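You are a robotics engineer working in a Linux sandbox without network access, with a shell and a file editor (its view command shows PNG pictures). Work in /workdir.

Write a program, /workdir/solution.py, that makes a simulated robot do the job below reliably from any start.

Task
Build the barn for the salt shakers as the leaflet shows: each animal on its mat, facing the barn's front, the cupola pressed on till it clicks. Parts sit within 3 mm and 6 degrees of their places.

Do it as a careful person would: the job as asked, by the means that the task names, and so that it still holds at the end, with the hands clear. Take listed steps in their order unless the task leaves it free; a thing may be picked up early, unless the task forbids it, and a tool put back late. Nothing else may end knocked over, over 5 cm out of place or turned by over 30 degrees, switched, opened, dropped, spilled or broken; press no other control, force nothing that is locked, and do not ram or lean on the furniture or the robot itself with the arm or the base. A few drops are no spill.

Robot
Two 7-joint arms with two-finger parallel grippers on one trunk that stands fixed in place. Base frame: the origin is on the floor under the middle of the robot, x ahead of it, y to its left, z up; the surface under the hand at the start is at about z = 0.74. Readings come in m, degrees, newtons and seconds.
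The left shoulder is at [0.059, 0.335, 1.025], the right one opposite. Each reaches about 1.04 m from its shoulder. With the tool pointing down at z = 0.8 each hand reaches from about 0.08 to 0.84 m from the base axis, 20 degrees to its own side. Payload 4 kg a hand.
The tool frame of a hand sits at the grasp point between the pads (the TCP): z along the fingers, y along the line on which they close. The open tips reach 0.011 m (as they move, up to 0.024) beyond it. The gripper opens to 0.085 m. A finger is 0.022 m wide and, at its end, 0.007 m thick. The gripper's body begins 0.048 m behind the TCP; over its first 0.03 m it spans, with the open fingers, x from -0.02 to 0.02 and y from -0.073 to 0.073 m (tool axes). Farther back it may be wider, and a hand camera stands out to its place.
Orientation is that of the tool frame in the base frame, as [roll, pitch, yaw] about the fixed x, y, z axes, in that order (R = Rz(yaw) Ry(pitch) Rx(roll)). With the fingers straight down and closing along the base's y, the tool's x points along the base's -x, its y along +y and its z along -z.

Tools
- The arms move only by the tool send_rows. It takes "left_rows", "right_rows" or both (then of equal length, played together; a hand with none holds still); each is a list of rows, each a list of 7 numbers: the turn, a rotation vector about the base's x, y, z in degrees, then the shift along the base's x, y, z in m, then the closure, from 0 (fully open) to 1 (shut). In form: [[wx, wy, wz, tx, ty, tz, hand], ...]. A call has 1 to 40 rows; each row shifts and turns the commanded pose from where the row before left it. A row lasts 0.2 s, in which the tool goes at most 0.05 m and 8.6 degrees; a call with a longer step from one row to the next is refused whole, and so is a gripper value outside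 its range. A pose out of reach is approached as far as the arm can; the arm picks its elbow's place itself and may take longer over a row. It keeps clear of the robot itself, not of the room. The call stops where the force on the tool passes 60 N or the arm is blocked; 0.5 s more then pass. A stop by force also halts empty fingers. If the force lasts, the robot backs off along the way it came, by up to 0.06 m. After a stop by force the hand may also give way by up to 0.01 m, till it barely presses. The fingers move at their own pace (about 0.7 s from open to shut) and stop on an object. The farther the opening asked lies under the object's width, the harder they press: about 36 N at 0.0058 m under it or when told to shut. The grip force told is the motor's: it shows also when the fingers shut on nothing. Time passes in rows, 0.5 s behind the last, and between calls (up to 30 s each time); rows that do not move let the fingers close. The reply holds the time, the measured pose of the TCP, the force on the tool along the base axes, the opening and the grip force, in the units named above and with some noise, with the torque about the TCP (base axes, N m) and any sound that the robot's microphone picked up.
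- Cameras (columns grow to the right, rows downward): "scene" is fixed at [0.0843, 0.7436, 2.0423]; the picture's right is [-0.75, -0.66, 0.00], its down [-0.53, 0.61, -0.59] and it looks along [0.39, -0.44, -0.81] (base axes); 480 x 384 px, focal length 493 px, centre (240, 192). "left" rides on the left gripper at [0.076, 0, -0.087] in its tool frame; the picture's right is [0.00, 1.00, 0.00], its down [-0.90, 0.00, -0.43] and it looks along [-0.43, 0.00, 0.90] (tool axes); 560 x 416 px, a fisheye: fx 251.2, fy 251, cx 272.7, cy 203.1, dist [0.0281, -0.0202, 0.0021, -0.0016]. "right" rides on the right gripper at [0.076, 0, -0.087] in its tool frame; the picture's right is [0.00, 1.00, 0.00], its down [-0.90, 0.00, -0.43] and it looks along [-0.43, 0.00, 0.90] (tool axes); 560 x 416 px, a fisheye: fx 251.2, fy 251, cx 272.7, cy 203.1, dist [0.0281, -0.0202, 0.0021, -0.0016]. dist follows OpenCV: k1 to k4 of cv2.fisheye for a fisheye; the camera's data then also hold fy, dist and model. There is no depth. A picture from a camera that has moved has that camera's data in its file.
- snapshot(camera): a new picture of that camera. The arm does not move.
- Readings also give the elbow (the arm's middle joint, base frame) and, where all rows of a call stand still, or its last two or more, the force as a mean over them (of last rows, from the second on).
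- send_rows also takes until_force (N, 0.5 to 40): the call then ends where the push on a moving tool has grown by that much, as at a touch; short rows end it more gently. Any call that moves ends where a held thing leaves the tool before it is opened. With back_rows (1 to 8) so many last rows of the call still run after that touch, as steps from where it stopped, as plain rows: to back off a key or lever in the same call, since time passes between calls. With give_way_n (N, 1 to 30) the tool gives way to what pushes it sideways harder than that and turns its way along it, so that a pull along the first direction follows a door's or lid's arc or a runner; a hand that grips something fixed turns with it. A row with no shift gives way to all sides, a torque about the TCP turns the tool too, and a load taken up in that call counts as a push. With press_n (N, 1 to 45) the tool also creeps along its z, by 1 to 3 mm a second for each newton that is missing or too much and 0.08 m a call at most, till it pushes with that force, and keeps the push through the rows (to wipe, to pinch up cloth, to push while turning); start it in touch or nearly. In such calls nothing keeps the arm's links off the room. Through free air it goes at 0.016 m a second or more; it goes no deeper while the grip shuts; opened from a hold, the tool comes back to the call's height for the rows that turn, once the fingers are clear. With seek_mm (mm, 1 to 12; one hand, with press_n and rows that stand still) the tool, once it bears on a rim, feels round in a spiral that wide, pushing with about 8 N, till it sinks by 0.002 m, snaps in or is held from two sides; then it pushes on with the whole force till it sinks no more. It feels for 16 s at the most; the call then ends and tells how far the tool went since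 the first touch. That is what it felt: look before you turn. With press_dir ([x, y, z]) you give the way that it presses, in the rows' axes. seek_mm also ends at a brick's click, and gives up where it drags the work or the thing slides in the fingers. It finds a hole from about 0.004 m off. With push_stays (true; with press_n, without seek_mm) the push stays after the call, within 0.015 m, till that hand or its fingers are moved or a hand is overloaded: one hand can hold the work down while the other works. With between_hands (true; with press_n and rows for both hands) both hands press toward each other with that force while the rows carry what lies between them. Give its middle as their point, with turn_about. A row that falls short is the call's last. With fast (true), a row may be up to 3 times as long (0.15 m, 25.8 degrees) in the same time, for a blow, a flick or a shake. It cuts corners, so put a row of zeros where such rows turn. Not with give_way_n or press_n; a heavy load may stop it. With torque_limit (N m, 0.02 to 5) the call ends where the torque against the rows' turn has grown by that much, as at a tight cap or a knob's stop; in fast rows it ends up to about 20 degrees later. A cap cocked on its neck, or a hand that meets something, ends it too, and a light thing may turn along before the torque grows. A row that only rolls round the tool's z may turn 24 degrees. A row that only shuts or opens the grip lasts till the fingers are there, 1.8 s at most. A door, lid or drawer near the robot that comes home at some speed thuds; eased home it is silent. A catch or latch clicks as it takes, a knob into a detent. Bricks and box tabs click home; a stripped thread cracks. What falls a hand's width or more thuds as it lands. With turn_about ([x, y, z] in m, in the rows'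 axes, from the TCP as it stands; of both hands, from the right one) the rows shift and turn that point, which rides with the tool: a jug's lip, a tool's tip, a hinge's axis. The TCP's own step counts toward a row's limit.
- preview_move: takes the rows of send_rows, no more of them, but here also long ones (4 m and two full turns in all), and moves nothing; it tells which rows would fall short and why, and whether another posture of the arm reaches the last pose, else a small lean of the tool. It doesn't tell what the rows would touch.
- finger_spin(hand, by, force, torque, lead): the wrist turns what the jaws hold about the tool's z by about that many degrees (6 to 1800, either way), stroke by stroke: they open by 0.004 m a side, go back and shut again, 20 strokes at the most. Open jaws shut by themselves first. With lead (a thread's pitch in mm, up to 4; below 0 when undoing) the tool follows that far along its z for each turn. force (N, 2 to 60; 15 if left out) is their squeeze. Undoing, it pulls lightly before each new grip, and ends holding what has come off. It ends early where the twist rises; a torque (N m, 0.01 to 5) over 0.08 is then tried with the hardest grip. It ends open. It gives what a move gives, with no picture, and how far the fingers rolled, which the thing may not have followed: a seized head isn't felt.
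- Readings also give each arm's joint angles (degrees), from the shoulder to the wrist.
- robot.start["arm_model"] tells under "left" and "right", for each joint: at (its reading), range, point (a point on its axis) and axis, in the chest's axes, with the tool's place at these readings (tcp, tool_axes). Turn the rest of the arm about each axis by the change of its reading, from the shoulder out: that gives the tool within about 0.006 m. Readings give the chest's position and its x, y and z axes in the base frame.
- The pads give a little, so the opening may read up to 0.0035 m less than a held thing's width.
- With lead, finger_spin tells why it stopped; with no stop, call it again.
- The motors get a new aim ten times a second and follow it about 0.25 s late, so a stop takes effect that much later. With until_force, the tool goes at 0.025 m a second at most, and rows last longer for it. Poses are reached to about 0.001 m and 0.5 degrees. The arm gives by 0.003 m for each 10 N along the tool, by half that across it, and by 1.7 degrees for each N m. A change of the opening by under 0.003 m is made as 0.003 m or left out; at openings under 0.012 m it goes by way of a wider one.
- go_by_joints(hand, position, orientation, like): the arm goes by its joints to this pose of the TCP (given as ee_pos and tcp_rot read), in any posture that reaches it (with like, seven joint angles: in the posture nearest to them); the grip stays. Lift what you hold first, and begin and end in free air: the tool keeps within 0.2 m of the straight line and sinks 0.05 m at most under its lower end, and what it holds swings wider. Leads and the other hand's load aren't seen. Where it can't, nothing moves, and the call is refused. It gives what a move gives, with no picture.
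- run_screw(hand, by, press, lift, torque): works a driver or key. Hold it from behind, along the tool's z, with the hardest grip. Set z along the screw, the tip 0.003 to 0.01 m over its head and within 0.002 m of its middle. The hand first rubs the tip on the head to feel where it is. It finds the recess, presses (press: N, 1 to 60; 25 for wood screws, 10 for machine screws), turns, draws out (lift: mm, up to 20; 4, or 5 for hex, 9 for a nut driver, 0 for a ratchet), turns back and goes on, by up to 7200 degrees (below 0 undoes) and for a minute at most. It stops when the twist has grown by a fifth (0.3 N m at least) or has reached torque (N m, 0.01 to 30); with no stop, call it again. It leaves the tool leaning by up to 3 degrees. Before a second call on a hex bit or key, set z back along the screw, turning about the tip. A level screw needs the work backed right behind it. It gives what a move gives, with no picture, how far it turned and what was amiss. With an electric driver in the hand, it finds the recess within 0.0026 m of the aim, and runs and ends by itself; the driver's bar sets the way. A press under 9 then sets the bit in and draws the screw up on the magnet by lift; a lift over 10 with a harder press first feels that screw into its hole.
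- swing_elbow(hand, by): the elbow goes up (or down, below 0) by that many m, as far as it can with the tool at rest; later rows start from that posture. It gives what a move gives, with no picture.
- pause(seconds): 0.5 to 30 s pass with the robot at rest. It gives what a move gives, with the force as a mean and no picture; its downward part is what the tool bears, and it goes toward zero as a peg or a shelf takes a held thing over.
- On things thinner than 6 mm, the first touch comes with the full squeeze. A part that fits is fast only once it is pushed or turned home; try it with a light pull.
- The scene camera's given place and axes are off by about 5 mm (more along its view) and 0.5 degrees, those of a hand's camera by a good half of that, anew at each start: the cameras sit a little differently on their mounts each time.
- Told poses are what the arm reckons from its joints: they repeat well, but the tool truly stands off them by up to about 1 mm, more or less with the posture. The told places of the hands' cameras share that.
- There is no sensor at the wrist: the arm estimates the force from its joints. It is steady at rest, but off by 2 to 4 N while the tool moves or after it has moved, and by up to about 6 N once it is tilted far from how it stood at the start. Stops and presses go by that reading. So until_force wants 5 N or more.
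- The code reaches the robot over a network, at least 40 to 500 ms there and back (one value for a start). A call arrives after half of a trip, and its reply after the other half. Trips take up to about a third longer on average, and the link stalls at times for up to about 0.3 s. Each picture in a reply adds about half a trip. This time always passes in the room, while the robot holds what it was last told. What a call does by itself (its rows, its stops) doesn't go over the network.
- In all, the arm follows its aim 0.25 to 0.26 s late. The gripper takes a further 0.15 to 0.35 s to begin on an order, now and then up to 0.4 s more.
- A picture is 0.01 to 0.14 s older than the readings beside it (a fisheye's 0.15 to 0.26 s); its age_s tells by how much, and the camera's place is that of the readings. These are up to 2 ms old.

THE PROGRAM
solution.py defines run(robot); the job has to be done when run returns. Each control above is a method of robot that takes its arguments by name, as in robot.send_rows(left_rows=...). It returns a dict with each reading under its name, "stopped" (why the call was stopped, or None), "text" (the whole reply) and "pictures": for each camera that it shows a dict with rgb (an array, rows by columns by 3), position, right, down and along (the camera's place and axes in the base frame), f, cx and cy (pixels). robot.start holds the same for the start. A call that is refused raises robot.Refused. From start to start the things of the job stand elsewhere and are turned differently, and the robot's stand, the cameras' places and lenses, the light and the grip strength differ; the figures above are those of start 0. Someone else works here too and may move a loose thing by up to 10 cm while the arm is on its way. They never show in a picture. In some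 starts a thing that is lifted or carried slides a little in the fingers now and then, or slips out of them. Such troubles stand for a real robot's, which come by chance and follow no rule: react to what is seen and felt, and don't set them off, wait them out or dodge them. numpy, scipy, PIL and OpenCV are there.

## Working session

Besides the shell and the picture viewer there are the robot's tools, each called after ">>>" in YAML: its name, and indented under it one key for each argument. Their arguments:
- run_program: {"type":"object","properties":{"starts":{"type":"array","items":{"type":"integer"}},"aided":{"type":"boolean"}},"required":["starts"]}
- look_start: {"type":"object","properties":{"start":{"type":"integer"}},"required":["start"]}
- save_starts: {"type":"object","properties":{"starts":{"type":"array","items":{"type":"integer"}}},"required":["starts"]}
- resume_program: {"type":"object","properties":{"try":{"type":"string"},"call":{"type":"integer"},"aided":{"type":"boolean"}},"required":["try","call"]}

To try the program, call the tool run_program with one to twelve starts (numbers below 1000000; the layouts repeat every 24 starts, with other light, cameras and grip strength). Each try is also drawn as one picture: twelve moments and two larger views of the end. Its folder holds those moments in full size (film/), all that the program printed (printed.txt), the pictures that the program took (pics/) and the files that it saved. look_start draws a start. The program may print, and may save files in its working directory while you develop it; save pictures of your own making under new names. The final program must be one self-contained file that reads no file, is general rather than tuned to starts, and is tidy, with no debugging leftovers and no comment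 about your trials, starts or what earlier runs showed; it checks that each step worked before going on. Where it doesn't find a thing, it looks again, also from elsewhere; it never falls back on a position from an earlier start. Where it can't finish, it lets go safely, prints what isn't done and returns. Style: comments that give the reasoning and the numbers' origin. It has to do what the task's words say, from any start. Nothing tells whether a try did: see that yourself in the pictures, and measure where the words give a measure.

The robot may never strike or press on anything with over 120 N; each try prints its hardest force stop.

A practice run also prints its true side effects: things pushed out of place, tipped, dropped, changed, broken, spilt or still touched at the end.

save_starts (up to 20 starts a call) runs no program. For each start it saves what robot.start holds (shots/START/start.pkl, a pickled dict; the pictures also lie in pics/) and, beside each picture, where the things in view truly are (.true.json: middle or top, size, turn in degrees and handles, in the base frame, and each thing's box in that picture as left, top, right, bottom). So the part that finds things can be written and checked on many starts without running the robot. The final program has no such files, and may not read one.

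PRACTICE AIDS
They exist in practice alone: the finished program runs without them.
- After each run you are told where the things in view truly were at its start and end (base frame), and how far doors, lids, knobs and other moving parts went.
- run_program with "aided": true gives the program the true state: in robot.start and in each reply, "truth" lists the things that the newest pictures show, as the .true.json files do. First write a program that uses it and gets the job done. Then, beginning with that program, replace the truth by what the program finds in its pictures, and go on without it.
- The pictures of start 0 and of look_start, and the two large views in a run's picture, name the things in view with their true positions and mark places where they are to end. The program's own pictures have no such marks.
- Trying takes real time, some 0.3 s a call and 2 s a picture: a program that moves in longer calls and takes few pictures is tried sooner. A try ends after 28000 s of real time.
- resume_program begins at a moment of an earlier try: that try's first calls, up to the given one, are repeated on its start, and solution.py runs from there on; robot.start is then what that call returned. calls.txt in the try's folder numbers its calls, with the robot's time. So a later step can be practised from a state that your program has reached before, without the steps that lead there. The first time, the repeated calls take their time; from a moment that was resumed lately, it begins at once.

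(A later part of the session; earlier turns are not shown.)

```bash
cd /workdir && cat src/a_geometry.py src/b_shapes.py
```

```text
import collections
import contextlib
import copy
import functools
import itertools
import math

import cv2
import numpy as np
from scipy import fft
from scipy.spatial import ConvexHull
from scipy.spatial.transform import Rotation

# ----------------------------------------------------------------------------
# Poses and solids. All lengths are mm and all angles degrees; a pose is a 4x4.
# ----------------------------------------------------------------------------


def pose(x=0.0, y=0.0, z=0.0, yaw=0.0, pitch=0.0, roll=0.0):
    (ca, sa), (cb, sb), (cc, sc) = ((math.cos(a), math.sin(a)) for a in map(math.radians, (yaw, pitch, roll)))
    return np.array([[ca * cb, ca * sb * sc - sa * cc, ca * sb * cc + sa * sc, x],
                     [sa * cb, sa * sb * sc + ca * cc, sa * sb * cc - ca * sc, y],
                     [-sb, cb * sc, cb * cc, z], [0, 0, 0, 1]])


def frame(origin, axes):
    T = np.eye(4)
    T[:3, :3], T[:3, 3] = axes, origin
    return T


def inv(T):
    return np.linalg.inv(T)     # transposing would let rounding errors grow from move to move


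def apply(T, points):
    return np.asarray(points, float) @ T[:3, :3].T + T[:3, 3]


def shifted(T, by):
    return frame(T[:3, 3] + by, T[:3, :3])


def raised(T, by):
    return shifted(T, (0, 0, by))


def spin(rotvec):
    return cv2.Rodrigues(np.radians(np.array(rotvec, float)))[0]


def turn_between(A, B):
    """The rotation vector, in the outer axes, that turns pose A into pose B."""
    return Rotation.from_matrix(B[:3, :3] @ A[:3, :3].T).as_rotvec(degrees=True)


def apart(A, B):
    """Distance and angle between two poses."""
    return norm(B[:3, 3] - A[:3, 3]), norm(turn_between(A, B))


def within(A, B, distance, turn):
    return bool(np.all(np.less(apart(A, B), (distance, turn))))


def heading(T):
    return math.degrees(math.atan2(T[1, 0], T[0, 0]))


def wrap(angle):
    return (angle + 180) % 360 - 180


def norm(v):
    return float(np.linalg.norm(v))


def unit(v):
    return np.asarray(v, float) / norm(v)


def angle(u, v):
    return math.degrees(math.acos(min(max(unit(u) @ unit(v), -1), 1)))


def bounds(things):
    """The low and the high corner of the box round some (shape, pose) things."""
    points = np.concatenate([apply(T, shape.skin(12)) for shape, T in things])
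    return points.min(0), points.max(0)


def between(A, B, step, turn):
    """Poses from after A up to B on the straight way, at most a step and a turn apart."""
    count = max(1, *np.ceil(np.divide(apart(A, B), (step, turn))))
    shift, rotvec = B[:3, 3] - A[:3, 3], turn_between(A, B)
    return [frame(A[:3, 3] + t * shift, spin(t * rotvec) @ A[:3, :3]) for t in np.arange(1, count + 1) / count]


class Hull:
    """A convex solid with flat faces. As paint it only recolours what it encloses."""

    def __init__(self, points, colour, paint=False):
        hull = ConvexHull(points)
        planes = np.unique(hull.equations.round(5), axis=0)
        self.normals, self.offsets = planes[:, :3], -planes[:, 3]
        self.corners = hull.points[hull.vertices]
        self.triangles = hull.points[hull.simplices]
        self.colour, self.paint = np.float32(colour), paint

    def outside(self, points):
        """How far the points are outside (a lower bound); negative inside."""
        return (self.normals @ points.T - self.offsets[:, None]).max(0)

    def skin(self, step):
        """Points all over the surface, about a step apart."""
        points = []
        for a, b, c in self.triangles:
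            n = int(max(norm(b - a), norm(c - a), norm(c - b)) / step) + 1
            i, j = np.tril_indices(n + 1)
            points.append(a + np.outer(i, b - a) / n + np.outer(j, c - b) / n)
        return np.concatenate(points)

    def cast(self, eye, x, y):
        """Inverse depth (0 for a miss) and normal of what the rays (x, y, 1) of a
        pinhole at the pose `eye` hit. A plane's inverse depth is linear in x and y."""
        gaps = self.offsets - self.normals @ eye[:3, 3]
        front = gaps < 0
        if not front.any():
            return None
        k = np.float32(self.normals @ eye[:3, :3] / np.where(gaps == 0, 1e-6, gaps)[:, None])[:, :, None, None]
        planes = k[:, 0] * x + (k[:, 1] * y + k[:, 2])
        entries = planes[front]
        near = entries.min(0)
        hit = near > planes[~front].max(0, initial=0)
        return near * hit, lambda where: self.normals[front][entries[:, where].argmin(0)]


class Egg:
    """An ellipsoid, turned about its centre by roll, pitch and yaw."""

    def __init__(self, centre, radii, colour, roll=0, pitch=0, yaw=0, paint=False):
        self.centre, self.radii = np.array(centre, float), np.array(radii, float)
        self.axes = pose(yaw=yaw, pitch=pitch, roll=roll)[:3, :3]
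        self.squash = (self.axes / self.radii).T        # maps it onto the unit ball
        self.corners = self.centre + np.array(list(itertools.product(*zip(-self.radii, self.radii)))) @ self.axes.T
        self.colour, self.paint = np.float32(colour), paint

    def outside(self, points):
        q = (points - self.centre) @ self.squash.T
        size = np.linalg.norm(q, axis=-1) + 1e-9
        return size * (size - 1) / (np.linalg.norm(q / self.radii, axis=-1) + 1e-9)

    def skin(self, step):
        n = int(13 * (self.radii.max() / step) ** 2) + 12
        z = np.linspace(-1, 1, n)
        turn, r = 2.39996 * np.arange(n), np.sqrt(1 - z * z)       # the golden angle spreads them evenly
        return self.centre + (np.c_[r * np.cos(turn), r * np.sin(turn), z] * self.radii) @ self.axes.T

    def cast(self, eye, x, y):
        start = self.squash @ (eye[:3, 3] - self.centre)
        far = start @ start - 1
        if far <= 0:
            return None
        rays = [m[0] * x + (m[1] * y + m[2]) for m in self.squash @ eye[:3, :3]]
        along = -sum(s * r for s, r in zip(start, rays))
        root = along * along - far * sum(r * r for r in rays)
        near = np.float32((along + np.sqrt(np.abs(root))) / far * ((root > 0) & (along > 0)))

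        def normal(where):
            n = (start + np.stack([r[where] for r in rays], -1) / near[where][:, None]) @ self.squash
            return n / np.linalg.norm(n, axis=1, keepdims=True)
        return near, normal


def box(x, y, z, colour, paint=False):
    """A box; each extent is a (low, high) pair, or a full size about zero."""
    return Hull(list(itertools.product(*[(-e / 2, e / 2) if np.isscalar(e) else e for e in (x, y, z)])), colour, paint)


def around(middle, size):
    return middle - size / 2, middle + size / 2


def plate(outline, thickness, colour, paint=False):
    """An (x, z) outline given a thickness along y."""
    sides = (-thickness / 2, thickness / 2) if np.isscalar(thickness) else thickness
    return Hull([(x, y, z) for x, z in outline for y in sides], colour, paint)


def mirrored(outline):
    return list(outline) + [(-x, z) for x, z in outline]


def lathe(profile, colour, x=0, y=0, sides=24, paint=False):
    """A round solid about an upright axis, from (radius, z) pairs."""
    turns = np.arange(sides) * 2 * np.pi / sides
    grow = 2 / (1 + math.cos(math.pi / sides))      # so that the polygon has the circle's mean width
    return Hull([(x + grow * r * math.cos(a), y + grow * r * math.sin(a), z) for r, z in profile for a in turns],
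                colour, paint)


class Shape:
    """A rigid thing made of solids."""

    def __init__(self, *solids, shaded=True):
        self.solids, self.shaded = solids, shaded
        self.matter = [s for s in solids if not s.paint]
        corners = np.concatenate([s.corners for s in self.matter])
        self.low, self.high = corners.min(0), corners.max(0)
        self.corners = np.array(list(itertools.product(*zip(self.low, self.high))))
        self.middle, self.radius = (self.low + self.high) / 2, norm(self.high - self.low) / 2
        self.lows, self.highs = (np.array([end(s.corners, axis=0) for s in self.matter]) for end in (np.min, np.max))
        self.skins = {}

    def outside(self, points):
        return np.min([s.outside(points) for s in self.matter], axis=0)

    def nearest(self, points, limit):
        """The least distance of any of the points, if that is under the limit."""
        far = max(limit, 0)
        for axis in (2, 1, 0):
            points = points[np.abs(points[:, axis] - self.middle[axis]) < self.high[axis] - self.middle[axis] + far]
            if not len(points):
                return limit
        near = np.all((self.lows < points.max(0) + far) & (self.highs > points.min(0) - far), axis=1)
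        return min((self.matter[index].outside(points).min() for index in np.flatnonzero(near)), default=limit)

    def skin(self, step):
        """Points all over the surface. The corners come first, so that thinning out keeps them."""
        if step not in self.skins:
            points = np.concatenate([s.corners for s in self.matter] + [s.skin(step) for s in self.matter])
            points = points[np.abs(self.outside(points)) < 0.5]
            self.skins[step] = points[np.unique(np.round(points / (0.6 * step)), axis=0, return_index=True)[1]]
        return self.skins[step]


class Room:
    """Things, as (shape, pose), to keep clear of."""

    def __init__(self, things):
        self.things = [(shape, inv(T)) for shape, T in things]
        corners = np.array([apply(T, shape.corners) for shape, T in things]).reshape(-1, 8, 3)
        self.low, self.high = corners.min(1), corners.max(1)

    def gaps(self, things, limit):
        """The distance, up to a limit, of each pair that may be nearer than that; below 0 where they overlap."""
        far = max(limit, 0)
        for shape, T in things:
            corners = apply(T, shape.corners)
            for index in np.flatnonzero(np.all((self.low < corners.max(0) + far) & (self.high > corners.min(0) - far), axis=1)):
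                other, back = self.things[index]
                skin = shape.skin(12 if limit >= 15 else max(2.5, round(shape.radius / 25)))
                yield other.nearest(apply(back @ T, skin), limit)

    def gap(self, things, limit):
        return min([limit, *self.gaps(things, limit)])

    def clears(self, things, gap):
        return all(found >= gap for found in self.gaps(things, gap))


# ----------------------------------------------------------------------------
# The kit, measured with the hand cameras.
# ----------------------------------------------------------------------------

TABLE_Z = 740
TABLE_GREY = (170, 170, 170)
TABLE = Shape(box(4000, 4000, (-200, 0), TABLE_GREY)), pose(z=TABLE_Z)
GREEN, YELLOW, RED, TRIM = (80, 115, 62), (195, 160, 70), (145, 50, 45), (225, 215, 200)
WOOD, BOARD, SLATE, BLACK, GOLD = (200, 160, 108), (148, 118, 88), (79, 81, 87), (40, 40, 40), (210, 172, 80)

TAB = 10
STALL, SIDE, MAT_Y, BACK_Y, GATE_Y = 83.2, 124.7, 4.5, 46, -39.5


def slot(x, y, length, width, top, colour):
    return box(around(x, length), around(y, width), around(top, 1), colour, paint=True)


def mat(x, y, top, colour):
    return Egg((x, y, top), (22, 22, 0.5), colour, paint=True)


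def pair(centre, radii, colour, roll=0, pitch=0, yaw=0, paint=False):
    """An ellipsoid and its mirror image in the plane x = 0."""
    return [Egg(np.multiply(centre, (side, 1, 1)), radii, colour, roll, side * pitch, side * yaw, paint) for side in (-1, 1)]


def ball(centre, radius, colour):
    return Egg(centre, (radius,) * 3, colour)


def tab(x, width, thickness, colour):
    return box(around(x, width), thickness, (-TAB, 0), colour)


def bar(a, b, width, thickness, colour=TRIM):
    """A strip of trim from a to b (x, z), on both faces of a plate."""
    side = unit((a[1] - b[1], b[0] - a[0])) * width / 2
    return plate([np.add(end, sign * side) for end in (a, b) for sign in (-1, 1)], thickness + 1, colour, paint=True)


def framed(x, width, low, high, strip, thickness, crossed):
    inner = around(x, width - 2 * strip), (low + strip, high - strip)
    (x0, x1), (z0, z1) = inner
    bars = [((x0, z0), (x1, z1)), ((x0, z1), (x1, z0))] if crossed else [((x, z0), (x, z1))]
    return [box(around(x, width), thickness + 1, (low, high), TRIM, paint=True),
            box(inner[0], thickness + 1, inner[1], RED, paint=True), *(bar(a, b, strip, thickness) for a, b in bars)]


PIT = (30, 40, 26)
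BASE = Shape(box(296, 132, (-18, 0), GREEN),
             *(slot(x, BACK_Y, 31, 9, 0, PIT) for x in (-STALL, STALL)),
             *(slot(x, MAT_Y, 9, 41, 0, PIT) for x in (-SIDE, -STALL / 2, STALL / 2, SIDE)),
             *(slot(x, GATE_Y, 31, 7, 0, PIT) for x in (-STALL, 0, STALL)),
             *(mat(x, MAT_Y, 0, YELLOW) for x in (-STALL, 0, STALL)))

WALL_HIGH = 90
BACK_WALL = Shape(box(257, 8, (0, 89), RED), *(tab(x, 30, 8, RED) for x in (-STALL, STALL)),
                  *(s for x in (-STALL, 0, STALL) for s in framed(x, 35.6, 43.9, 77.2, 3.3, 8, crossed=False)))
END_WALL = Shape(box(72, 8, (0, WALL_HIGH), RED), tab(0, 40, 8, RED), box(23.3, 8, (WALL_HIGH, 98), RED),
                 *framed(0, 69.5, 1.5, 88.5, 5.3, 8, crossed=True))
DIVIDER = Shape(box(72, 8, (0, 50), WOOD), tab(0, 40, 8, WOOD))
GATE = Shape(box(67.6, 6, (0, 28), RED), tab(0, 30, 6, RED), *framed(0, 65.5, 1, 27, 3.5, 6, crossed=True))
GABLE = Shape(plate(mirrored([(95, 0), (95, 19), (69, 78.7), (0, 108.5)]), 6, RED),
              *(tab(x, 30, 6, RED) for x in (-50, 50)), *framed(0, 32, 57.7, 89.2, 3.7, 6, crossed=True))
RAIL = Shape(box(170, 6, (0, 5), TRIM), box(170, 6, (16, 22), TRIM), *(tab(x, 30, 6, TRIM) for x in (-50, 50)),
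             *(box(around(x, 6), 5, (0, 20), TRIM) for x in np.linspace(-81, 81, 9)))
LOFT_THICK, LOFT_MAT, LOFT_SLOT_Y, EAVE_X = 12, 40, 38, 105.3
KNOT = (70, 55, 40)
LOFT = Shape(box(276, 102, (-LOFT_THICK, 0), WOOD), box(10, 40, (0, 28), WOOD),
             *(s for side in (-1, 1) for s in (
                 slot(side * SIDE, 0, 9, 25, 0, KNOT), slot(side * EAVE_X, 0, 9, 61, 0, KNOT),
                 slot(side * 50, LOFT_SLOT_Y, 31, 7, 0, KNOT), slot(side * 50, -LOFT_SLOT_Y, 31, 7, 0, KNOT),
                 mat(side * LOFT_MAT, 0, 0, YELLOW))))


def gambrel(thickness, y, colour):
    eave, knee, ridge = np.array([(114, 10), (78.7, 89), (0, 123.4)])
    inner = [corner - thickness * np.array(way) for corner, way in ((eave, (1.08, 0)), (knee, (0.66, 0.8)), (ridge, (0, 1.08)))]
    return [plate(np.multiply(outline, (side, 1)), y, colour) for side in (-1, 1)
            for outline in ([eave, knee, *inner[:2]], [knee, ridge, *inner[1:]])]


PLINTH = 140
ROOF = Shape(*gambrel(5, 93, SLATE), *gambrel(7.5, (-48.6, -46.5), TRIM), *gambrel(7.5, (46.5, 48.6), TRIM),
             *(box(around(x, 16), 94, (0, 13), TRIM) for x in (-EAVE_X, EAVE_X)),
             *(box(around(x, 8), 60, (-TAB, 0), WOOD) for x in (-EAVE_X, EAVE_X)),
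             box(32, 32, (110, PLINTH), TRIM), lathe([(5, 130), (5, 147), (4, 149)], BOARD))
RACK_HOLE = 118.5
RACK = Shape(box(270, 290, (-16, 0), BOARD), slot(RACK_HOLE, 0, 7.7, 7.7, 0, BLACK))
RACK_PLACES = {"back wall": (0, 125), "gable": (0, 75), "left end wall": (-55, 25), "right end wall": (55, 25),
               "left divider": (-55, -25), "right divider": (55, -25),
               "left gate": (-98, -75), "middle gate": (0, -75), "right gate": (98, -75), "rail": (0, -125)}


def legs(x, y, radius, high, colour):
    return [lathe([(radius, 0), (radius, high)], colour, i * x, j * y, sides=8) for i in (-1, 1) for j in (-1, 1)]


def eyes(x, y, z):
    return pair((x, y, z), (1.5, 1.5, 1.5), BLACK)


def holes(y, z, colour):
    return Egg((0, y, z), (4.2, 0.8, 2), np.multiply(colour, 0.55), paint=True)


# An animal's origin lies under the middle of its body, and it faces its own -y, as the barn does.
HIDE, SPOT, PINK, BROWN, DARK_BROWN = (215, 212, 205), (70, 68, 68), (196, 135, 142), (112, 84, 64), (85, 66, 52)
ORANGE, FUR = (172, 105, 55), (122, 122, 125)
COW = Shape(Egg((0, 0, 30.2), (12.9, 18, 13), HIDE), ball((0, -16.5, 46.9), 10.4, HIDE), *legs(8.6, 9.6, 3.8, 22, (140, 135, 120)),
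            *pair((13.4, -14.7, 50.8), (4.9, 1.8, 2.7), HIDE), *pair((5.5, -15.7, 58.8), (1.4, 1.4, 5.4), (205, 192, 162), pitch=27),
            Egg((0, -25.7, 44.3), (6.5, 3.7, 4.6), PINK), *eyes(5.1, -24.6, 51.6), ball((0, -20.6, 34.3), 3.1, RED),
            Egg((0, 18.8, 25.7), (1.3, 1.3, 8.7), (140, 135, 120)), holes(2.7, 42.5, HIDE),
            *(Egg(at, radii, SPOT, paint=True) for at, radii in (((2.2, 13.5, 36.9), (6.3, 3.5, 7)), ((-9.6, 8.1, 25.4), (3.5,) * 3),
                                                                 ((-7.9, -12.4, 24.4), (6,) * 3), ((9.1, -11.1, 35.3), (6,) * 3))))
PIG = Shape(Egg((0, 0, 22.8), (15, 18.4, 13.8), PINK), Egg((0, -16.1, 25.8), (10.4, 9.3, 10.8), PINK),
            *legs(8.2, 10.5, 3.8, 15, (155, 110, 105)), *pair((7.5, -15.9, 36.4), (3.6, 1.9, 5.2), PINK, roll=20, pitch=23),
            Egg((0, -25, 22.8), (6.4, 3.4, 5), (195, 150, 145)), *eyes(5.2, -23.6, 30.5),
            Egg((0, 19.5, 28.5), (1.2, 3.6, 3.9), PINK), holes(3.7, 36, PINK))
RABBIT = Shape(Egg((0, 0, 17.9), (14.8, 17.4, 15.7), FUR), lathe([(10.2, 0), (10.2, 5)], FUR, sides=16),
               Egg((0, -14.3, 35.6), (10.3, 11.6, 9.7), FUR), *pair((5, -8, 57.2), (3.5, 2.8, 16.5), FUR, roll=-15, pitch=7.4),
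               *pair((13, 3.6, 12), (4.8, 10.3, 9.1), FUR), *pair((7.3, -16.9, 4), (4.6, 7.5, 3.7), FUR),
               ball((0, -25.8, 34.2), 1.8, PINK), *eyes(7.3, -21.2, 38.9), ball((0, 16.7, 12.2), 5.1, (180, 178, 170)),
               Egg((0, -10.9, 26.9), (9.8, 9.8, 2), YELLOW, roll=11), holes(3.3, 33.3, FUR))
HEN = Shape(Egg((0, 0, 18.8), (16.2, 19.7, 16.3), ORANGE), lathe([(10, 0), (10, 5)], ORANGE, sides=16),
            Egg((0, -11.4, 37.5), (8.3, 8.3, 15.7), ORANGE, roll=-6.7), Egg((0, -12.8, 54.6), (7.9, 8.8, 7.8), ORANGE),
            Egg((0, -23, 53.3), (2, 4.1, 2), YELLOW), *eyes(6.5, -17.4, 56.2), Egg((0, -20.5, 47), (1.8, 2.3, 4.2), RED),
            *(Egg((0, y, z), (1.6, 3.1, 4.4), RED) for y, z in ((-17.4, 62.7), (-12.9, 63.8), (-8.3, 62.8))),
            *pair((16.3, 2.7, 22.1), (3, 13.3, 8.4), (100, 74, 55)), Egg((0, 16.6, 38.3), (2.8, 4.5, 13), ORANGE, roll=-17),
            *pair((6.4, 17.1, 34.5), (2.6, 4.2, 11.3), ORANGE, roll=-16, pitch=13), holes(3, 34.8, ORANGE))
OWL = Shape(lathe([(10, 0), (16.5, 9.5), (18.8, 20.3), (17.8, 34.7), (17.1, 51.8), (14.2, 58.4), (6.6, 64), (0, 64.6)], BROWN, sides=20),
            *pair((7.7, -15.6, 50), (7.6, 2.3, 7.6), TRIM), *pair((8, -17.2, 50), (4.3, 1.5, 4.3), ORANGE),
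            *pair((7.6, -18.4, 49.8), (2.3, 1, 2.3), BLACK), Egg((0, -18.5, 42.8), (2, 2, 4.7), BLACK),
            *pair((11.5, -2.7, 65.1), (2.5, 2.4, 6.5), BROWN, pitch=23.4), *pair((17.7, 2.5, 27.4), (2.5, 10.8, 16.6), DARK_BROWN),
            *pair((5.3, -14.8, 2.1), (4.1, 5.2, 2.1), ORANGE), Egg((0, -14.3, 20.5), (12, 8, 12.5), TRIM, paint=True),
            holes(0, 64.6, BROWN))
CUPOLA_HIGH = 33
CUPOLA = Shape(lathe([(12.8, 0), (12.8, 22)], (125, 45, 40)), lathe([(16, 22), (16, 24.2), (6.3, CUPOLA_HIGH)], SLATE),
               Egg((0, 0, CUPOLA_HIGH), (4.8, 4.8, 0.5), (30, 30, 30), paint=True))
# The vane's origin is under its collar; its arrow points along its own x.
ARROW_Z, BRASS = 20.6, (145, 115, 58)
VANE = Shape(lathe([(1.4, -12.4), (2.7, -9), (2.7, ARROW_Z - 3)], BRASS, sides=12), lathe([(6, 0), (6, 2.5)], BRASS, sides=16),
             *(plate([(x, ARROW_Z + side * z) for x, z in outline for side in (-1, 1)], 3, GOLD) for outline in
               ([(-26, 8), (-17, 8), (-13, 3)], [(-15, 3), (15, 3)], [(12, 8), (26.2, 0)])))


def leaflet(high):
    """The leaflet up to a height, with its sheet in the plane y = 0 and its pictures as blots."""
    blots = [(-163, 215, 35, 11), (-79, 228, 28, 12), (-82, 202, 35, 11), (0, 210, 34, 18), (81, 216, 32, 19), (163, 214, 40, 28),
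             (-162, 126, 32, 19), (-81, 127, 34, 25), (0, 124, 28, 27), (81, 118, 38, 25), (163, 126, 32, 28),
             (-161, 38, 25, 29), (-81, 48, 7, 9), (-80, 12, 34, 10), (0, 10, 22, 10), (81, 38, 32, 30), (163, 43, 41, 18)]
    stand = Hull([(x, y, z) for x in (-170, 170) for y, z in ((3, 0), (3, high), (0.43 * high, 0.25 * high))], TABLE_GREY)
    return Shape(box(424, (0, 3), (0, high), (235, 228, 215)), stand,
                 *(Egg((x, 0, z), (rx, 1, rz), (125, 105, 88), paint=True) for x, z, rx, rz in blots))


ANIMALS = {"cow": COW, "pig": PIG, "rabbit": RABBIT, "hen": HEN, "owl": OWL}
SMALL = (*ANIMALS, "cupola", "vane")
SHAPES = {"base": BASE, "back wall": BACK_WALL, "gable": GABLE, "rail": RAIL, "rack": RACK, "loft": LOFT, "roof": ROOF,
          "cupola": CUPOLA, "vane": VANE, "leaflet": leaflet(300), **ANIMALS,
          **dict.fromkeys(("left end wall", "right end wall"), END_WALL),
          **dict.fromkeys(("left divider", "right divider"), DIVIDER),
          **dict.fromkeys(("left gate", "middle gate", "right gate"), GATE)}


# ----------------------------------------------------------------------------
# The gripper, in its tool frame. It is drawn to hide what it hides, and its
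# outline in its own camera's picture tells how that camera sits on its mount.
# ----------------------------------------------------------------------------

OPEN = 85.2
MOUNT = pose(76.4, 0, -87, pitch=-25.5) @ pose(yaw=90)     # the camera as the data sheet has it


def tip_rise(width):
    """How much farther than when open the fingers reach: they swing on links of 57.5 mm."""
    return math.sqrt(57.5 ** 2 - (37 + (width - OPEN) / 2) ** 2) - 44


def tip_reach(width):
    return 11 + tip_rise(width)


@functools.lru_cache(maxsize=None)
def gripper(width):
    swing = np.array([(width - OPEN) / 2, tip_rise(width)])
    turn = math.atan2(37, 44) - math.atan2(*(swing + (37, 44)))
    root, crank = np.array([13.2, -77.5]), np.array([30.6, -83.5])
    inner, outer = swing + (50.2, -33.5), swing + (68.2, -40)
    knee = crank + spin((0, 0, math.degrees(turn)))[:2, :2] @ (31.5, -4.1)
    ring = np.array([(math.cos(a), math.sin(a)) for a in np.arange(16) * math.pi / 8])

    def link(a, b, radius):
        return np.r_[a + radius * ring, b + radius * ring]

    # Each piece: its half thickness along x and its (y, z) outline.
    pieces = [(7.1, swing + [(48, -35), (56, -35), (56, 4.6), (48, 4.6)]),
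              (9.2, swing + [(50, -29.3), (68, -35.8), (68, -41.9), (46, -41.9)]),
              (12.15, link(inner, 0.6 * inner + 0.4 * root, 5.75)),
              (17.3, link(0.63 * inner + 0.37 * root, root, 5.95)),
              (12, link(outer, knee, 5.95)), (11, link(knee, crank, 6.5)),
              (8, [(0, -49.4), (8.2, -47.2), (15.95, -47.2), (15.95, -60), (0, -60)]),
              (10.9, [(0, -51.3), (15.95, -51.3), (20.15, -53.45), (26, -60), (0, -60)]),
              (7.7, [(0, -58), (20, -58), (32, -66), (44.6, -85), (0, -90)])]
    pad = np.add(mirrored([(10.9, -26.1), (10.9, 8.05), (7.9, 11.1)]), (0, swing[1]))
    pads = [plate(pad, side * (swing[0] + np.array([42.65, 49.25])), BLACK) for side in (-1, 1)]
    rest = [Hull([(x, side * y, z) for x in (-half, half) for y, z in outline], BLACK)
            for half, outline in pieces for side in (-1, 1)]
    return Shape(*pads, *rest, shaded=False)


# What lies behind the gripper: the wrist, the gripper's housing, and the camera on its bracket.
SHELL = (205, 205, 205)
WRIST = Shape(lathe([(46, -355), (46, -140)], SHELL, sides=12), lathe([(38, -142), (38, -84)], BLACK, sides=12),
              box((-58, 0), 44, (-120, -79), BLACK), box((60, 102), 40, (-125, -78), BLACK), box((30, 62), 30, (-125, -95), BLACK))
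UPPER_ARM, FOREARM, WRIST_BACK = 420, 315, 311      # shoulder to elbow to wrist to TCP, from the arm's model
LINKS = [Shape(lathe([(52, -45), (52, length + 45)], SHELL, sides=10)) for length in (UPPER_ARM, FOREARM)]
```

```bash
cd /workdir && cat src/c_vision.py src/d_search.py
```

```text
# ----------------------------------------------------------------------------
# Vision: draw the shapes where they are thought to be, and move them until the
# drawing's edges lie on the picture's. Edges are taken relative to the colours
# around them, so that neither exposure nor colour cast changes them.
# ----------------------------------------------------------------------------

FISHEYE_REACH = 1.10    # rad off the axis at which the fisheye's round frame begins


class Picture:
    """A hand camera's picture, with the true pose of the camera and what rode on the hand."""

    def __init__(self, data, camera, riders, blur=0.8):
        self.rgb = np.float32(data["rgb"])
        self.lens = {key: data[key] for key in ("f", "fy", "cx", "cy", "dist")}
        self.camera, self.riders, self.blur = camera, riders, blur

    def pixels(self, rays):
        """Where rays (in the camera's axes) meet the picture, and whether they do."""
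        lens = self.lens
        off = np.hypot(rays[..., 0], rays[..., 1]) + 1e-9
        theta = np.arctan2(off, rays[..., 2])
        bent = theta * np.polyval([*lens["dist"][::-1], 1], theta * theta) / off
        u, v = lens["f"] * bent * rays[..., 0] + lens["cx"] - 0.5, lens["fy"] * bent * rays[..., 1] + lens["cy"] - 0.5
        height, width = self.rgb.shape[:2]
        inside = (theta < FISHEYE_REACH) & (u > 1) & (v > 1) & (u < width - 2) & (v < height - 2)
        return np.float32(u), np.float32(v), inside

    def shows(self, points):
        return self.pixels(apply(inv(self.camera), points))[2]

    def move(self, by):
        """Take the picture to have been made from a slightly different pose."""
        self.camera, self.riders = by @ self.camera, [(shape, by @ T) for shape, T in self.riders]


class View:
    """A pinhole camera with square pixels of `pitch` rad; pixel (0, 0) looks along (left, top, 1)."""

    def __init__(self, eye, pitch, left, top, width, height):
        self.eye, self.pitch, self.left, self.top = eye, pitch, left, top
        self.width, self.height = width, height
        self.x = np.float32(left + pitch * np.arange(width))[None, :]
        self.y = np.float32(top + pitch * np.arange(height))[:, None]

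    def finer(self, times):
        inset = self.pitch * (1 - 1 / times) / 2
        return View(self.eye, self.pitch / times, self.left - inset, self.top - inset,
                    self.width * times, self.height * times)

    def rays(self):
        return np.dstack(np.broadcast_arrays(self.x, self.y, np.float32(1)))

    def window(self, points):
        """Rows and columns that cover points given in the view's axes, or None."""
        depth = points[:, 2]
        if depth.max() <= 1:
            return None
        if depth.min() <= 1:
            return slice(0, self.height), slice(0, self.width)
        at = (points[:, :2] / depth[:, None] - (self.left, self.top)) / self.pitch
        (c0, r0), (c1, r1) = np.maximum(at.min(0), 0), np.minimum(at.max(0) + 1, (self.width, self.height))
        return (slice(int(r0), int(r1)), slice(int(c0), int(c1))) if int(c0) < int(c1) and int(r0) < int(r1) else None

    def take(self, picture):
        """The picture as this view would have taken it, and where it has any."""
        u, v, inside = picture.pixels(self.rays() @ np.float32(self.eye[:3, :3].T @ picture.camera[:3, :3]))
        shrink = self.pitch * picture.lens["f"]
        rgb = cv2.GaussianBlur(picture.rgb, (0, 0), 0.35 * shrink) if shrink > 1.5 else picture.rgb
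        return cv2.remap(rgb, u, v, cv2.INTER_CUBIC, borderMode=cv2.BORDER_REPLICATE), inside


def aimed(origin, target):
    """A camera pose that looks at the target, with the world's up at the picture's top."""
    along = unit(target - origin)
    right = unit(np.cross(along + (1e-4, 0, 0), (0, 0, 1)))
    right = unit(right - along * (right @ along))
    return frame(origin, np.c_[right, np.cross(along, right), along])


def draw(view, things):
    """Colour, inverse depth and index (-1 for bare table) of the (shape, pose) things."""
    size = view.height, view.width
    colour, light = np.empty((*size, 3), np.float32), np.ones(size, np.float32)
    colour[:] = TABLE_GREY
    near, owner = np.zeros(size, np.float32), np.full(size, -1, np.int16)
    for index, (shape, T) in enumerate(things):
        eye = inv(T) @ view.eye
        seen = inv(eye)
        if view.window(apply(seen, shape.corners)) is None:
            continue
        for solid in shape.solids:
            window = view.window(apply(seen, solid.corners))
            if window is None:
                continue
            x, y = view.x[:, window[1]], view.y[window[0]]
            if solid.paint:
                rows, columns = np.nonzero(owner[window] == index)
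                points = np.c_[x[0, columns], y[rows, 0], np.ones(len(rows))] / near[window][rows, columns, None]
                inside = solid.outside(apply(eye, points)) < 0
                colour[window][rows[inside], columns[inside]] = solid.colour
                continue
            hit = solid.cast(eye, x, y)
            if hit is not None:
                ahead = hit[0] > near[window]
                near[window][ahead], owner[window][ahead], colour[window][ahead] = hit[0][ahead], index, solid.colour
                # The room is lit from above: in the pictures an upright face has 0.68 of a top's brightness.
                light[window][ahead] = 0.68 + 0.32 * (hit[1](ahead) @ T[2, :3]) if shape.shaded else 1
    return colour * light[..., None], near, owner


# Brightness and two colour differences. Colour counts more, since shadows leave it alone.
OPPONENTS = np.float32([[1 / 3, 1 / 3, 1 / 3], [1.2, -1.2, 0], [0.5, 0.5, -1]])


def slopes(image):
    return [cv2.Sobel(image, cv2.CV_32F, *order, scale=1 / 8) for order in ((1, 0), (0, 1))]


def edges(rgb, blur):
    """Six gradients a pixel, scaled so that any clear edge has about the same strength."""
    level = cv2.blur(cv2.blur(rgb, (21, 21)), (21, 21)) + 25       # the 25 keeps grain out of the blacks
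    g = np.dstack([(s / level) @ OPPONENTS.T for s in slopes(cv2.GaussianBlur(rgb, (0, 0), blur))])
    return g / np.sqrt(cv2.GaussianBlur((g * g).sum(2), (0, 0), 2.5) + 0.025 ** 2)[..., None]


def grown(mask, by):
    return cv2.dilate(np.uint8(mask), cv2.getStructuringElement(cv2.MORPH_ELLIPSE, (2 * by + 1,) * 2)) > 0


def framing(picture, things, coarseness):
    """A view that holds what a picture shows of some things, or None. Coarseness 1 keeps the picture's detail."""
    points = np.concatenate([apply(T, shape.skin(12)) for shape, T in things])
    points = points[picture.shows(points)]
    if len(points) < 4:
        return None
    origin = picture.camera[:3, 3]
    towards = points - origin
    eye = aimed(origin, origin + (towards / np.linalg.norm(towards, axis=1, keepdims=True)).mean(0))
    local = apply(inv(eye), points)
    flat = np.clip(local[:, :2] / np.maximum(local[:, 2:], 1), -1.6, 1.6)
    pitch = coarseness / picture.lens["f"]
    margin = 8 * pitch + 0.02
    low, span = flat.min(0) - margin, np.ptp(flat, axis=0) + 2 * margin
    pitch = max(pitch, coarseness * math.sqrt(span.prod() / 150000))
    return View(eye, pitch, *low, *(int(s / pitch) for s in span))


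class Match:
    """The drawn edges of some things in one picture, as 3D points that can be moved over it."""

    CELL = 7    # px; within a cell the drawn and the seen edges are taken to differ by one factor

    def __init__(self, picture, things, others, coarseness):
        self.count = 0
        view = self.view = framing(picture, things, coarseness)
        if view is None:
            return
        times = int(np.clip(math.sqrt(120000 / (view.width * view.height)), 1, 3))
        colour, near, owner = draw(view.finer(times), things + others + picture.riders)
        size = view.width, view.height
        own = (owner >= 0) & (owner < len(things))
        own_near = cv2.resize(cv2.dilate(near * own, np.ones((times, times), np.uint8)), size, interpolation=cv2.INTER_NEAREST_EXACT)
        other_near = cv2.resize(near * ~own, size, interpolation=cv2.INTER_NEAREST_EXACT)
        rgb, inside = view.take(picture)
        # An edge moves with the surface in front. Where that is another thing's, it tells nothing of ours.
        spread = cv2.dilate(own_near, cv2.getStructuringElement(cv2.MORPH_ELLIPSE, (7, 7)))
        usable = (spread > 0) & ~grown((other_near > 1.04 * spread) & (spread > 0) | ~inside, 3)
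        self.rgb, self.drawn = rgb, cv2.resize(colour, size, interpolation=cv2.INTER_AREA)
        self.seen = edges(rgb, 0.8)
        drawn = edges(self.drawn, math.hypot(0.8, picture.blur / (view.pitch * picture.lens["f"])))
        strength = cv2.GaussianBlur((drawn * drawn).sum(2), (0, 0), 1)
        rows, columns = np.nonzero(usable & (strength > 0.15))
        self.count = len(rows)
        if self.count == 0:
            return
        self.edges = drawn[rows, columns]
        self.slopes = np.stack([s[rows, columns] for s in slopes(drawn)], -1)
        self.points = apply(view.eye, view.rays()[rows, columns] / spread[rows, columns, None])
        self.cells = np.unique(rows // self.CELL * 10000 + columns // self.CELL, return_inverse=True)[1]

    def compare(self, move):
        """The seen edges under the points after a move, and the points in the view's axes."""
        view = self.view
        local = apply(inv(view.eye) @ move, self.points)
        at = np.float32((local[:, :2] / local[:, 2:] - (view.left, view.top)) / view.pitch)
        at = np.pad(at, ((0, -len(at) % 64), (0, 0))).reshape(-1, 64, 2)
        seen = [cv2.remap(self.seen[..., k:k + 3], at, None, cv2.INTER_CUBIC) for k in (0, 3)]
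        return np.dstack(seen).reshape(-1, 6)[:self.count], local

    def step(self, move, pivot):
        """Gauss-Newton's matrix and right side for a further shift and turn in the axes of `pivot`."""
        seen, local = self.compare(move)
        cells = self.cells
        both, drawn2, seen2 = (np.bincount(cells, (a * b).sum(1)) for a, b in
                               ((seen, self.edges), (self.edges, self.edges), (seen, seen)))
        gain = np.clip(both / drawn2, 0, 1.5)
        misfit = (seen2 - gain * both) / np.bincount(cells)
        weight = (1 / (0.1 + np.maximum(misfit, 0)))[cells]
        gain = gain[cells]
        pivot = inv(self.view.eye) @ pivot
        axes = pivot[:3, :3].T
        motion = np.concatenate([np.broadcast_to(axes, (self.count, 3, 3)),
                                 np.cross(axes, (local - pivot[:3, 3])[:, None]) * (math.pi / 180)], 1)
        flow = (motion[..., :2] - motion[..., 2:] * (local[:, :2] / local[:, 2:])[:, None]) \
            / (local[:, 2, None, None] * self.view.pitch)
        J = (self.slopes @ flow.transpose(0, 2, 1) * (gain * np.sqrt(weight))[:, None, None]).reshape(-1, 6)
        residual = ((seen - gain[:, None] * self.edges) * np.sqrt(weight)[:, None]).ravel()
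        return J.T @ J, -J.T @ residual, (flow * flow).sum(2).mean(0) ** 0.5

    def sums(self, move):
        seen = self.compare(move)[0]
        return np.array([(seen * self.edges).sum(), (self.edges ** 2).sum(), (seen ** 2).sum()])


class Fit:
    """What a fit found: the pose, how well its edges agree (-1 to 1), how many pixels
    took part, and the standard deviations (mm and degrees) that remain."""

    def __init__(self, T, score=0.0, count=0, doubt=np.full(6, np.inf)):
        self.pose, self.score, self.count, self.doubt = T, score, count, doubt


ON_TABLE = (30, 30, 0, 0, 0, 30)
SHARED_PIXELS = 60      # neighbouring pixels err together: this many count as one measurement


def fit(parts, guess, pictures, others=(), freedom=ON_TABLE, axes=np.eye(3), levels=(3, 1.7, 1)):
    """Refine the pose of a rigid group of (shape, pose in the group) from coarse to fine. `freedom` holds
    the standard deviations of the guess: shifts along and turns about `axes`, 0 for what is known."""
    free = np.flatnonzero(freedom)
    prior = 1 / np.array(freedom, float)[free] ** 2
    T, gone = guess, np.zeros(6)
    for coarseness in levels:
        things = [(shape, T @ place) for shape, place in parts]
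        matches = [m for m in (Match(p, things, list(others), coarseness) for p in pictures) if m.count > 20]
        if not matches:
            return Fit(T)
        drawn_at = inv(T)
        for _ in range(12):
            steps = [m.step(T @ drawn_at, frame(T[:3, 3], axes)) for m in matches]
            H = sum(s[0] for s in steps)[np.ix_(free, free)] / SHARED_PIXELS + np.diag(prior)
            delta = np.zeros(6)
            delta[free] = np.linalg.solve(H, sum(s[1] for s in steps)[free] / SHARED_PIXELS - prior * gone[free])
            pixels = max(norm(s[2] * delta) for s in steps)
            delta *= min(1, 1.5 / (pixels + 1e-9))
            gone += delta
            T = frame(T[:3, 3] + axes @ delta[:3], spin(axes @ delta[3:]) @ T[:3, :3])
            if pixels < 0.03:
                break
    both, drawn2, seen2 = sum(m.sums(T @ drawn_at) for m in matches)
    doubt = np.zeros(6)
    doubt[free] = np.sqrt(np.diag(np.linalg.inv(H)))
    return Fit(T, both / math.sqrt(drawn2 * seen2 + 1e-9), sum(m.count for m in matches), doubt)


# ----------------------------------------------------------------------------
# Search: slide drawings of a thing over a picture that has been bent into a
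# view straight down. Such a view changes slowly with the thing's distance from
# the point under the camera and not at all with its bearing, so one set of
# drawings serves a whole ring of tiles.
# ----------------------------------------------------------------------------

TILE = 80       # px; a drawing takes the middle half, which leaves half a tile to slide over


def overhead(origin, drop, grain, ahead, size):
    """A view straight down with pixels of `grain` mm at `drop` below, centred `ahead` along x."""
    half = grain * (size - 1) / 2
    return View(frame(origin, np.diag([1, -1, -1])), grain / drop, (ahead - half) / drop, -half / drop, size, size)


def spectrum(edge_image, weight):
    return fft.rfft2(np.dstack([edge_image, weight]).transpose(2, 0, 1))


def unexplained(picture, view, known):
    """The picture's edges in a view, less those that the known things account for."""
    rgb, inside = view.take(picture)
    colour, _, owner = draw(view, known + picture.riders)
    seen, drawn = edges(rgb, 1.0), edges(colour, 1.2)
    both, drawn2 = (cv2.GaussianBlur((e * drawn).sum(2), (0, 0), 1.5) for e in (seen, drawn))
    seen -= np.clip(both / (drawn2 + 0.02), 0, 1.5)[..., None] * drawn
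    return seen * ~grown(~inside | (owner >= len(known)), 2)[..., None]


class Pattern:
    """The looks of a group of (shape, pose) parts in one way of resting on the table."""

    def __init__(self, parts, rest):
        corners = np.concatenate([apply(rest @ place, shape.corners) for shape, place in parts])
        self.middle = (corners.min(0) + corners.max(0)) / 2
        self.radius = norm(np.ptp(corners, axis=0)) / 2
        self.parts, self.centred = parts, shifted(rest, -self.middle)
        self.grain = max(2.2, self.radius / 20)
        self.turns = 24 if self.radius < 60 else 40
        # Tiles lie half a tile apart, or closer for a thing so tall that its looks change quickly.
        self.stride = TILE // 2 if np.ptp(corners[:, 2]) < 200 else 6
        self.drawn = {}

    def drawings(self, drop, ahead):
        """Spectra of the group's edges and outline, turned step by step, `ahead` of a camera."""
        if (drop, ahead) in self.drawn:
            return self.drawn[drop, ahead]
        view = overhead((0, 0, drop), drop, self.grain, ahead, TILE).finer(2)
        spectra = []
        for yaw in np.arange(self.turns) * 360 / self.turns:
            T = pose(ahead, yaw=yaw) @ self.centred
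            colour, _, owner = draw(view, [(shape, T @ place) for shape, place in self.parts])
            e = edges(cv2.resize(colour, (TILE, TILE), interpolation=cv2.INTER_AREA), 1.1)
            spectra.append(spectrum(e / norm(e), np.float32(grown(owner[::2, ::2] >= 0, 2))).conj())
        return self.drawn.setdefault((drop, ahead), np.complex64(spectra))

    def sightings(self, picture, known, centre, reach):
        """(score, pose) of the best match in each tile of a picture within reach of a centre."""
        origin = picture.camera[:3, 3]
        drop, span = origin[2] - self.middle[2], self.grain * self.stride
        if drop < 60:
            return []
        # Look out to where the table is seen at 35 degrees.
        rings = int(min(1.4 * drop, norm(centre[:2] - origin[:2]) + reach) / span + 1.5)
        size = 2 * rings * self.stride + TILE
        seen = unexplained(picture, overhead(origin, drop, self.grain, 0, size), known)
        shifts = np.arange(-self.stride // 2, self.stride // 2 + 1)
        found = []
        for ring in range(rings):
            bearings = math.ceil(2 * math.pi * (ring + 0.3)) if ring else 1
            for bearing in np.arange(bearings) * 360 / bearings:
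                tile = pose(*origin[:2], self.middle[2], bearing) @ pose(ring * span)
                if norm(tile[:2, 3] - centre[:2]) > reach + 0.7 * span or not picture.shows(tile[:3, 3]):
                    continue
                turn = tile[:2, :2].T          # the picture's rows run against y
                start = (size - 1) / 2 + turn @ (np.array([ring * self.stride, 0]) - (TILE - 1) / 2)
                across, down = (cv2.warpAffine(seen[..., k:k + 3], np.c_[turn, start], (TILE, TILE),
                                               flags=cv2.INTER_LINEAR | cv2.WARP_INVERSE_MAP) for k in (0, 3))
                e = np.dstack([a * across + b * down for a, b in np.float32(turn.T)])
                product = spectrum(e, (e * e).sum(2)) * self.drawings(1.2 ** round(math.log(drop, 1.2)), ring * span)
                both, energy = (fft.irfft2(p)[:, shifts][:, :, shifts] for p in (product[:, :6].sum(1), product[:, 6]))
                score = both / np.sqrt(np.abs(energy) + 20)
                step, row, column = np.unravel_index(score.argmax(), score.shape)
                T = tile @ pose(self.grain * shifts[column], -self.grain * shifts[row], yaw=step * 360 / self.turns)
                if norm(T[:2, 3] - centre[:2]) < reach:
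                    found.append((float(score.max()), T @ self.centred))
        return found


def candidates(parts, rests, pictures, known, centre, reach):
    """Likely poses, best first, each with the place of the camera that saw it.
    A sighting counts more where another picture agrees with it."""
    found = []
    for rest in rests:
        pattern = Pattern(parts, rest)
        found += [(score, index, T) for index, picture in enumerate(pictures)
                  for score, T in pattern.sightings(picture, known, centre, reach)]
    found = sorted(found, key=lambda f: -f[0])[:60]
    close = max(12, pattern.radius / 6)

    def backing(index, T):
        return max((s for s, i, U in found if i != index and norm(U[:3, 3] - T[:3, 3]) < close), default=0)
    kept = []
    for _, index, T in sorted(found, key=lambda f: -f[0] - 0.5 * backing(*f[1:])):
        if not any(within(T, U, close, 25) for U, _ in kept):
            kept.append((T, pictures[index].camera[:3, 3]))
    return kept


def presence(things, pictures, others, doubt=0):
    """How well (-1 to 1) the things account for what the others leave unexplained where they stand.
    The less of them the pictures show, the nearer this is to `doubt`."""
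    sums = np.zeros(3)
    for picture in pictures:
        view = framing(picture, things, 1.5)
        if view is None:
            continue
        rgb, inside = view.take(picture)
        (without, _, hider), (colour, _, owner) = (draw(view, picture.riders + others + more) for more in ([], things))
        seen, without, drawn = edges(rgb, 0.8), edges(without, 1.1), edges(colour, 1.1)
        change = ((drawn - without) ** 2).sum(2) > 0.05
        change &= ~grown(~inside | (owner >= 0) & (owner < len(picture.riders)), 2)
        seen, drawn = (seen - 0.8 * without)[change], (drawn - without)[change]
        sums += (seen * drawn).sum(), (seen * seen).sum(), (drawn * drawn).sum()
    # The 25 is the strength of a few mm of edge: a scrap that happens to fit proves nothing.
    return (sums[0] + 25 * doubt) / math.sqrt((sums[1] + 25) * (sums[2] + 25))
```

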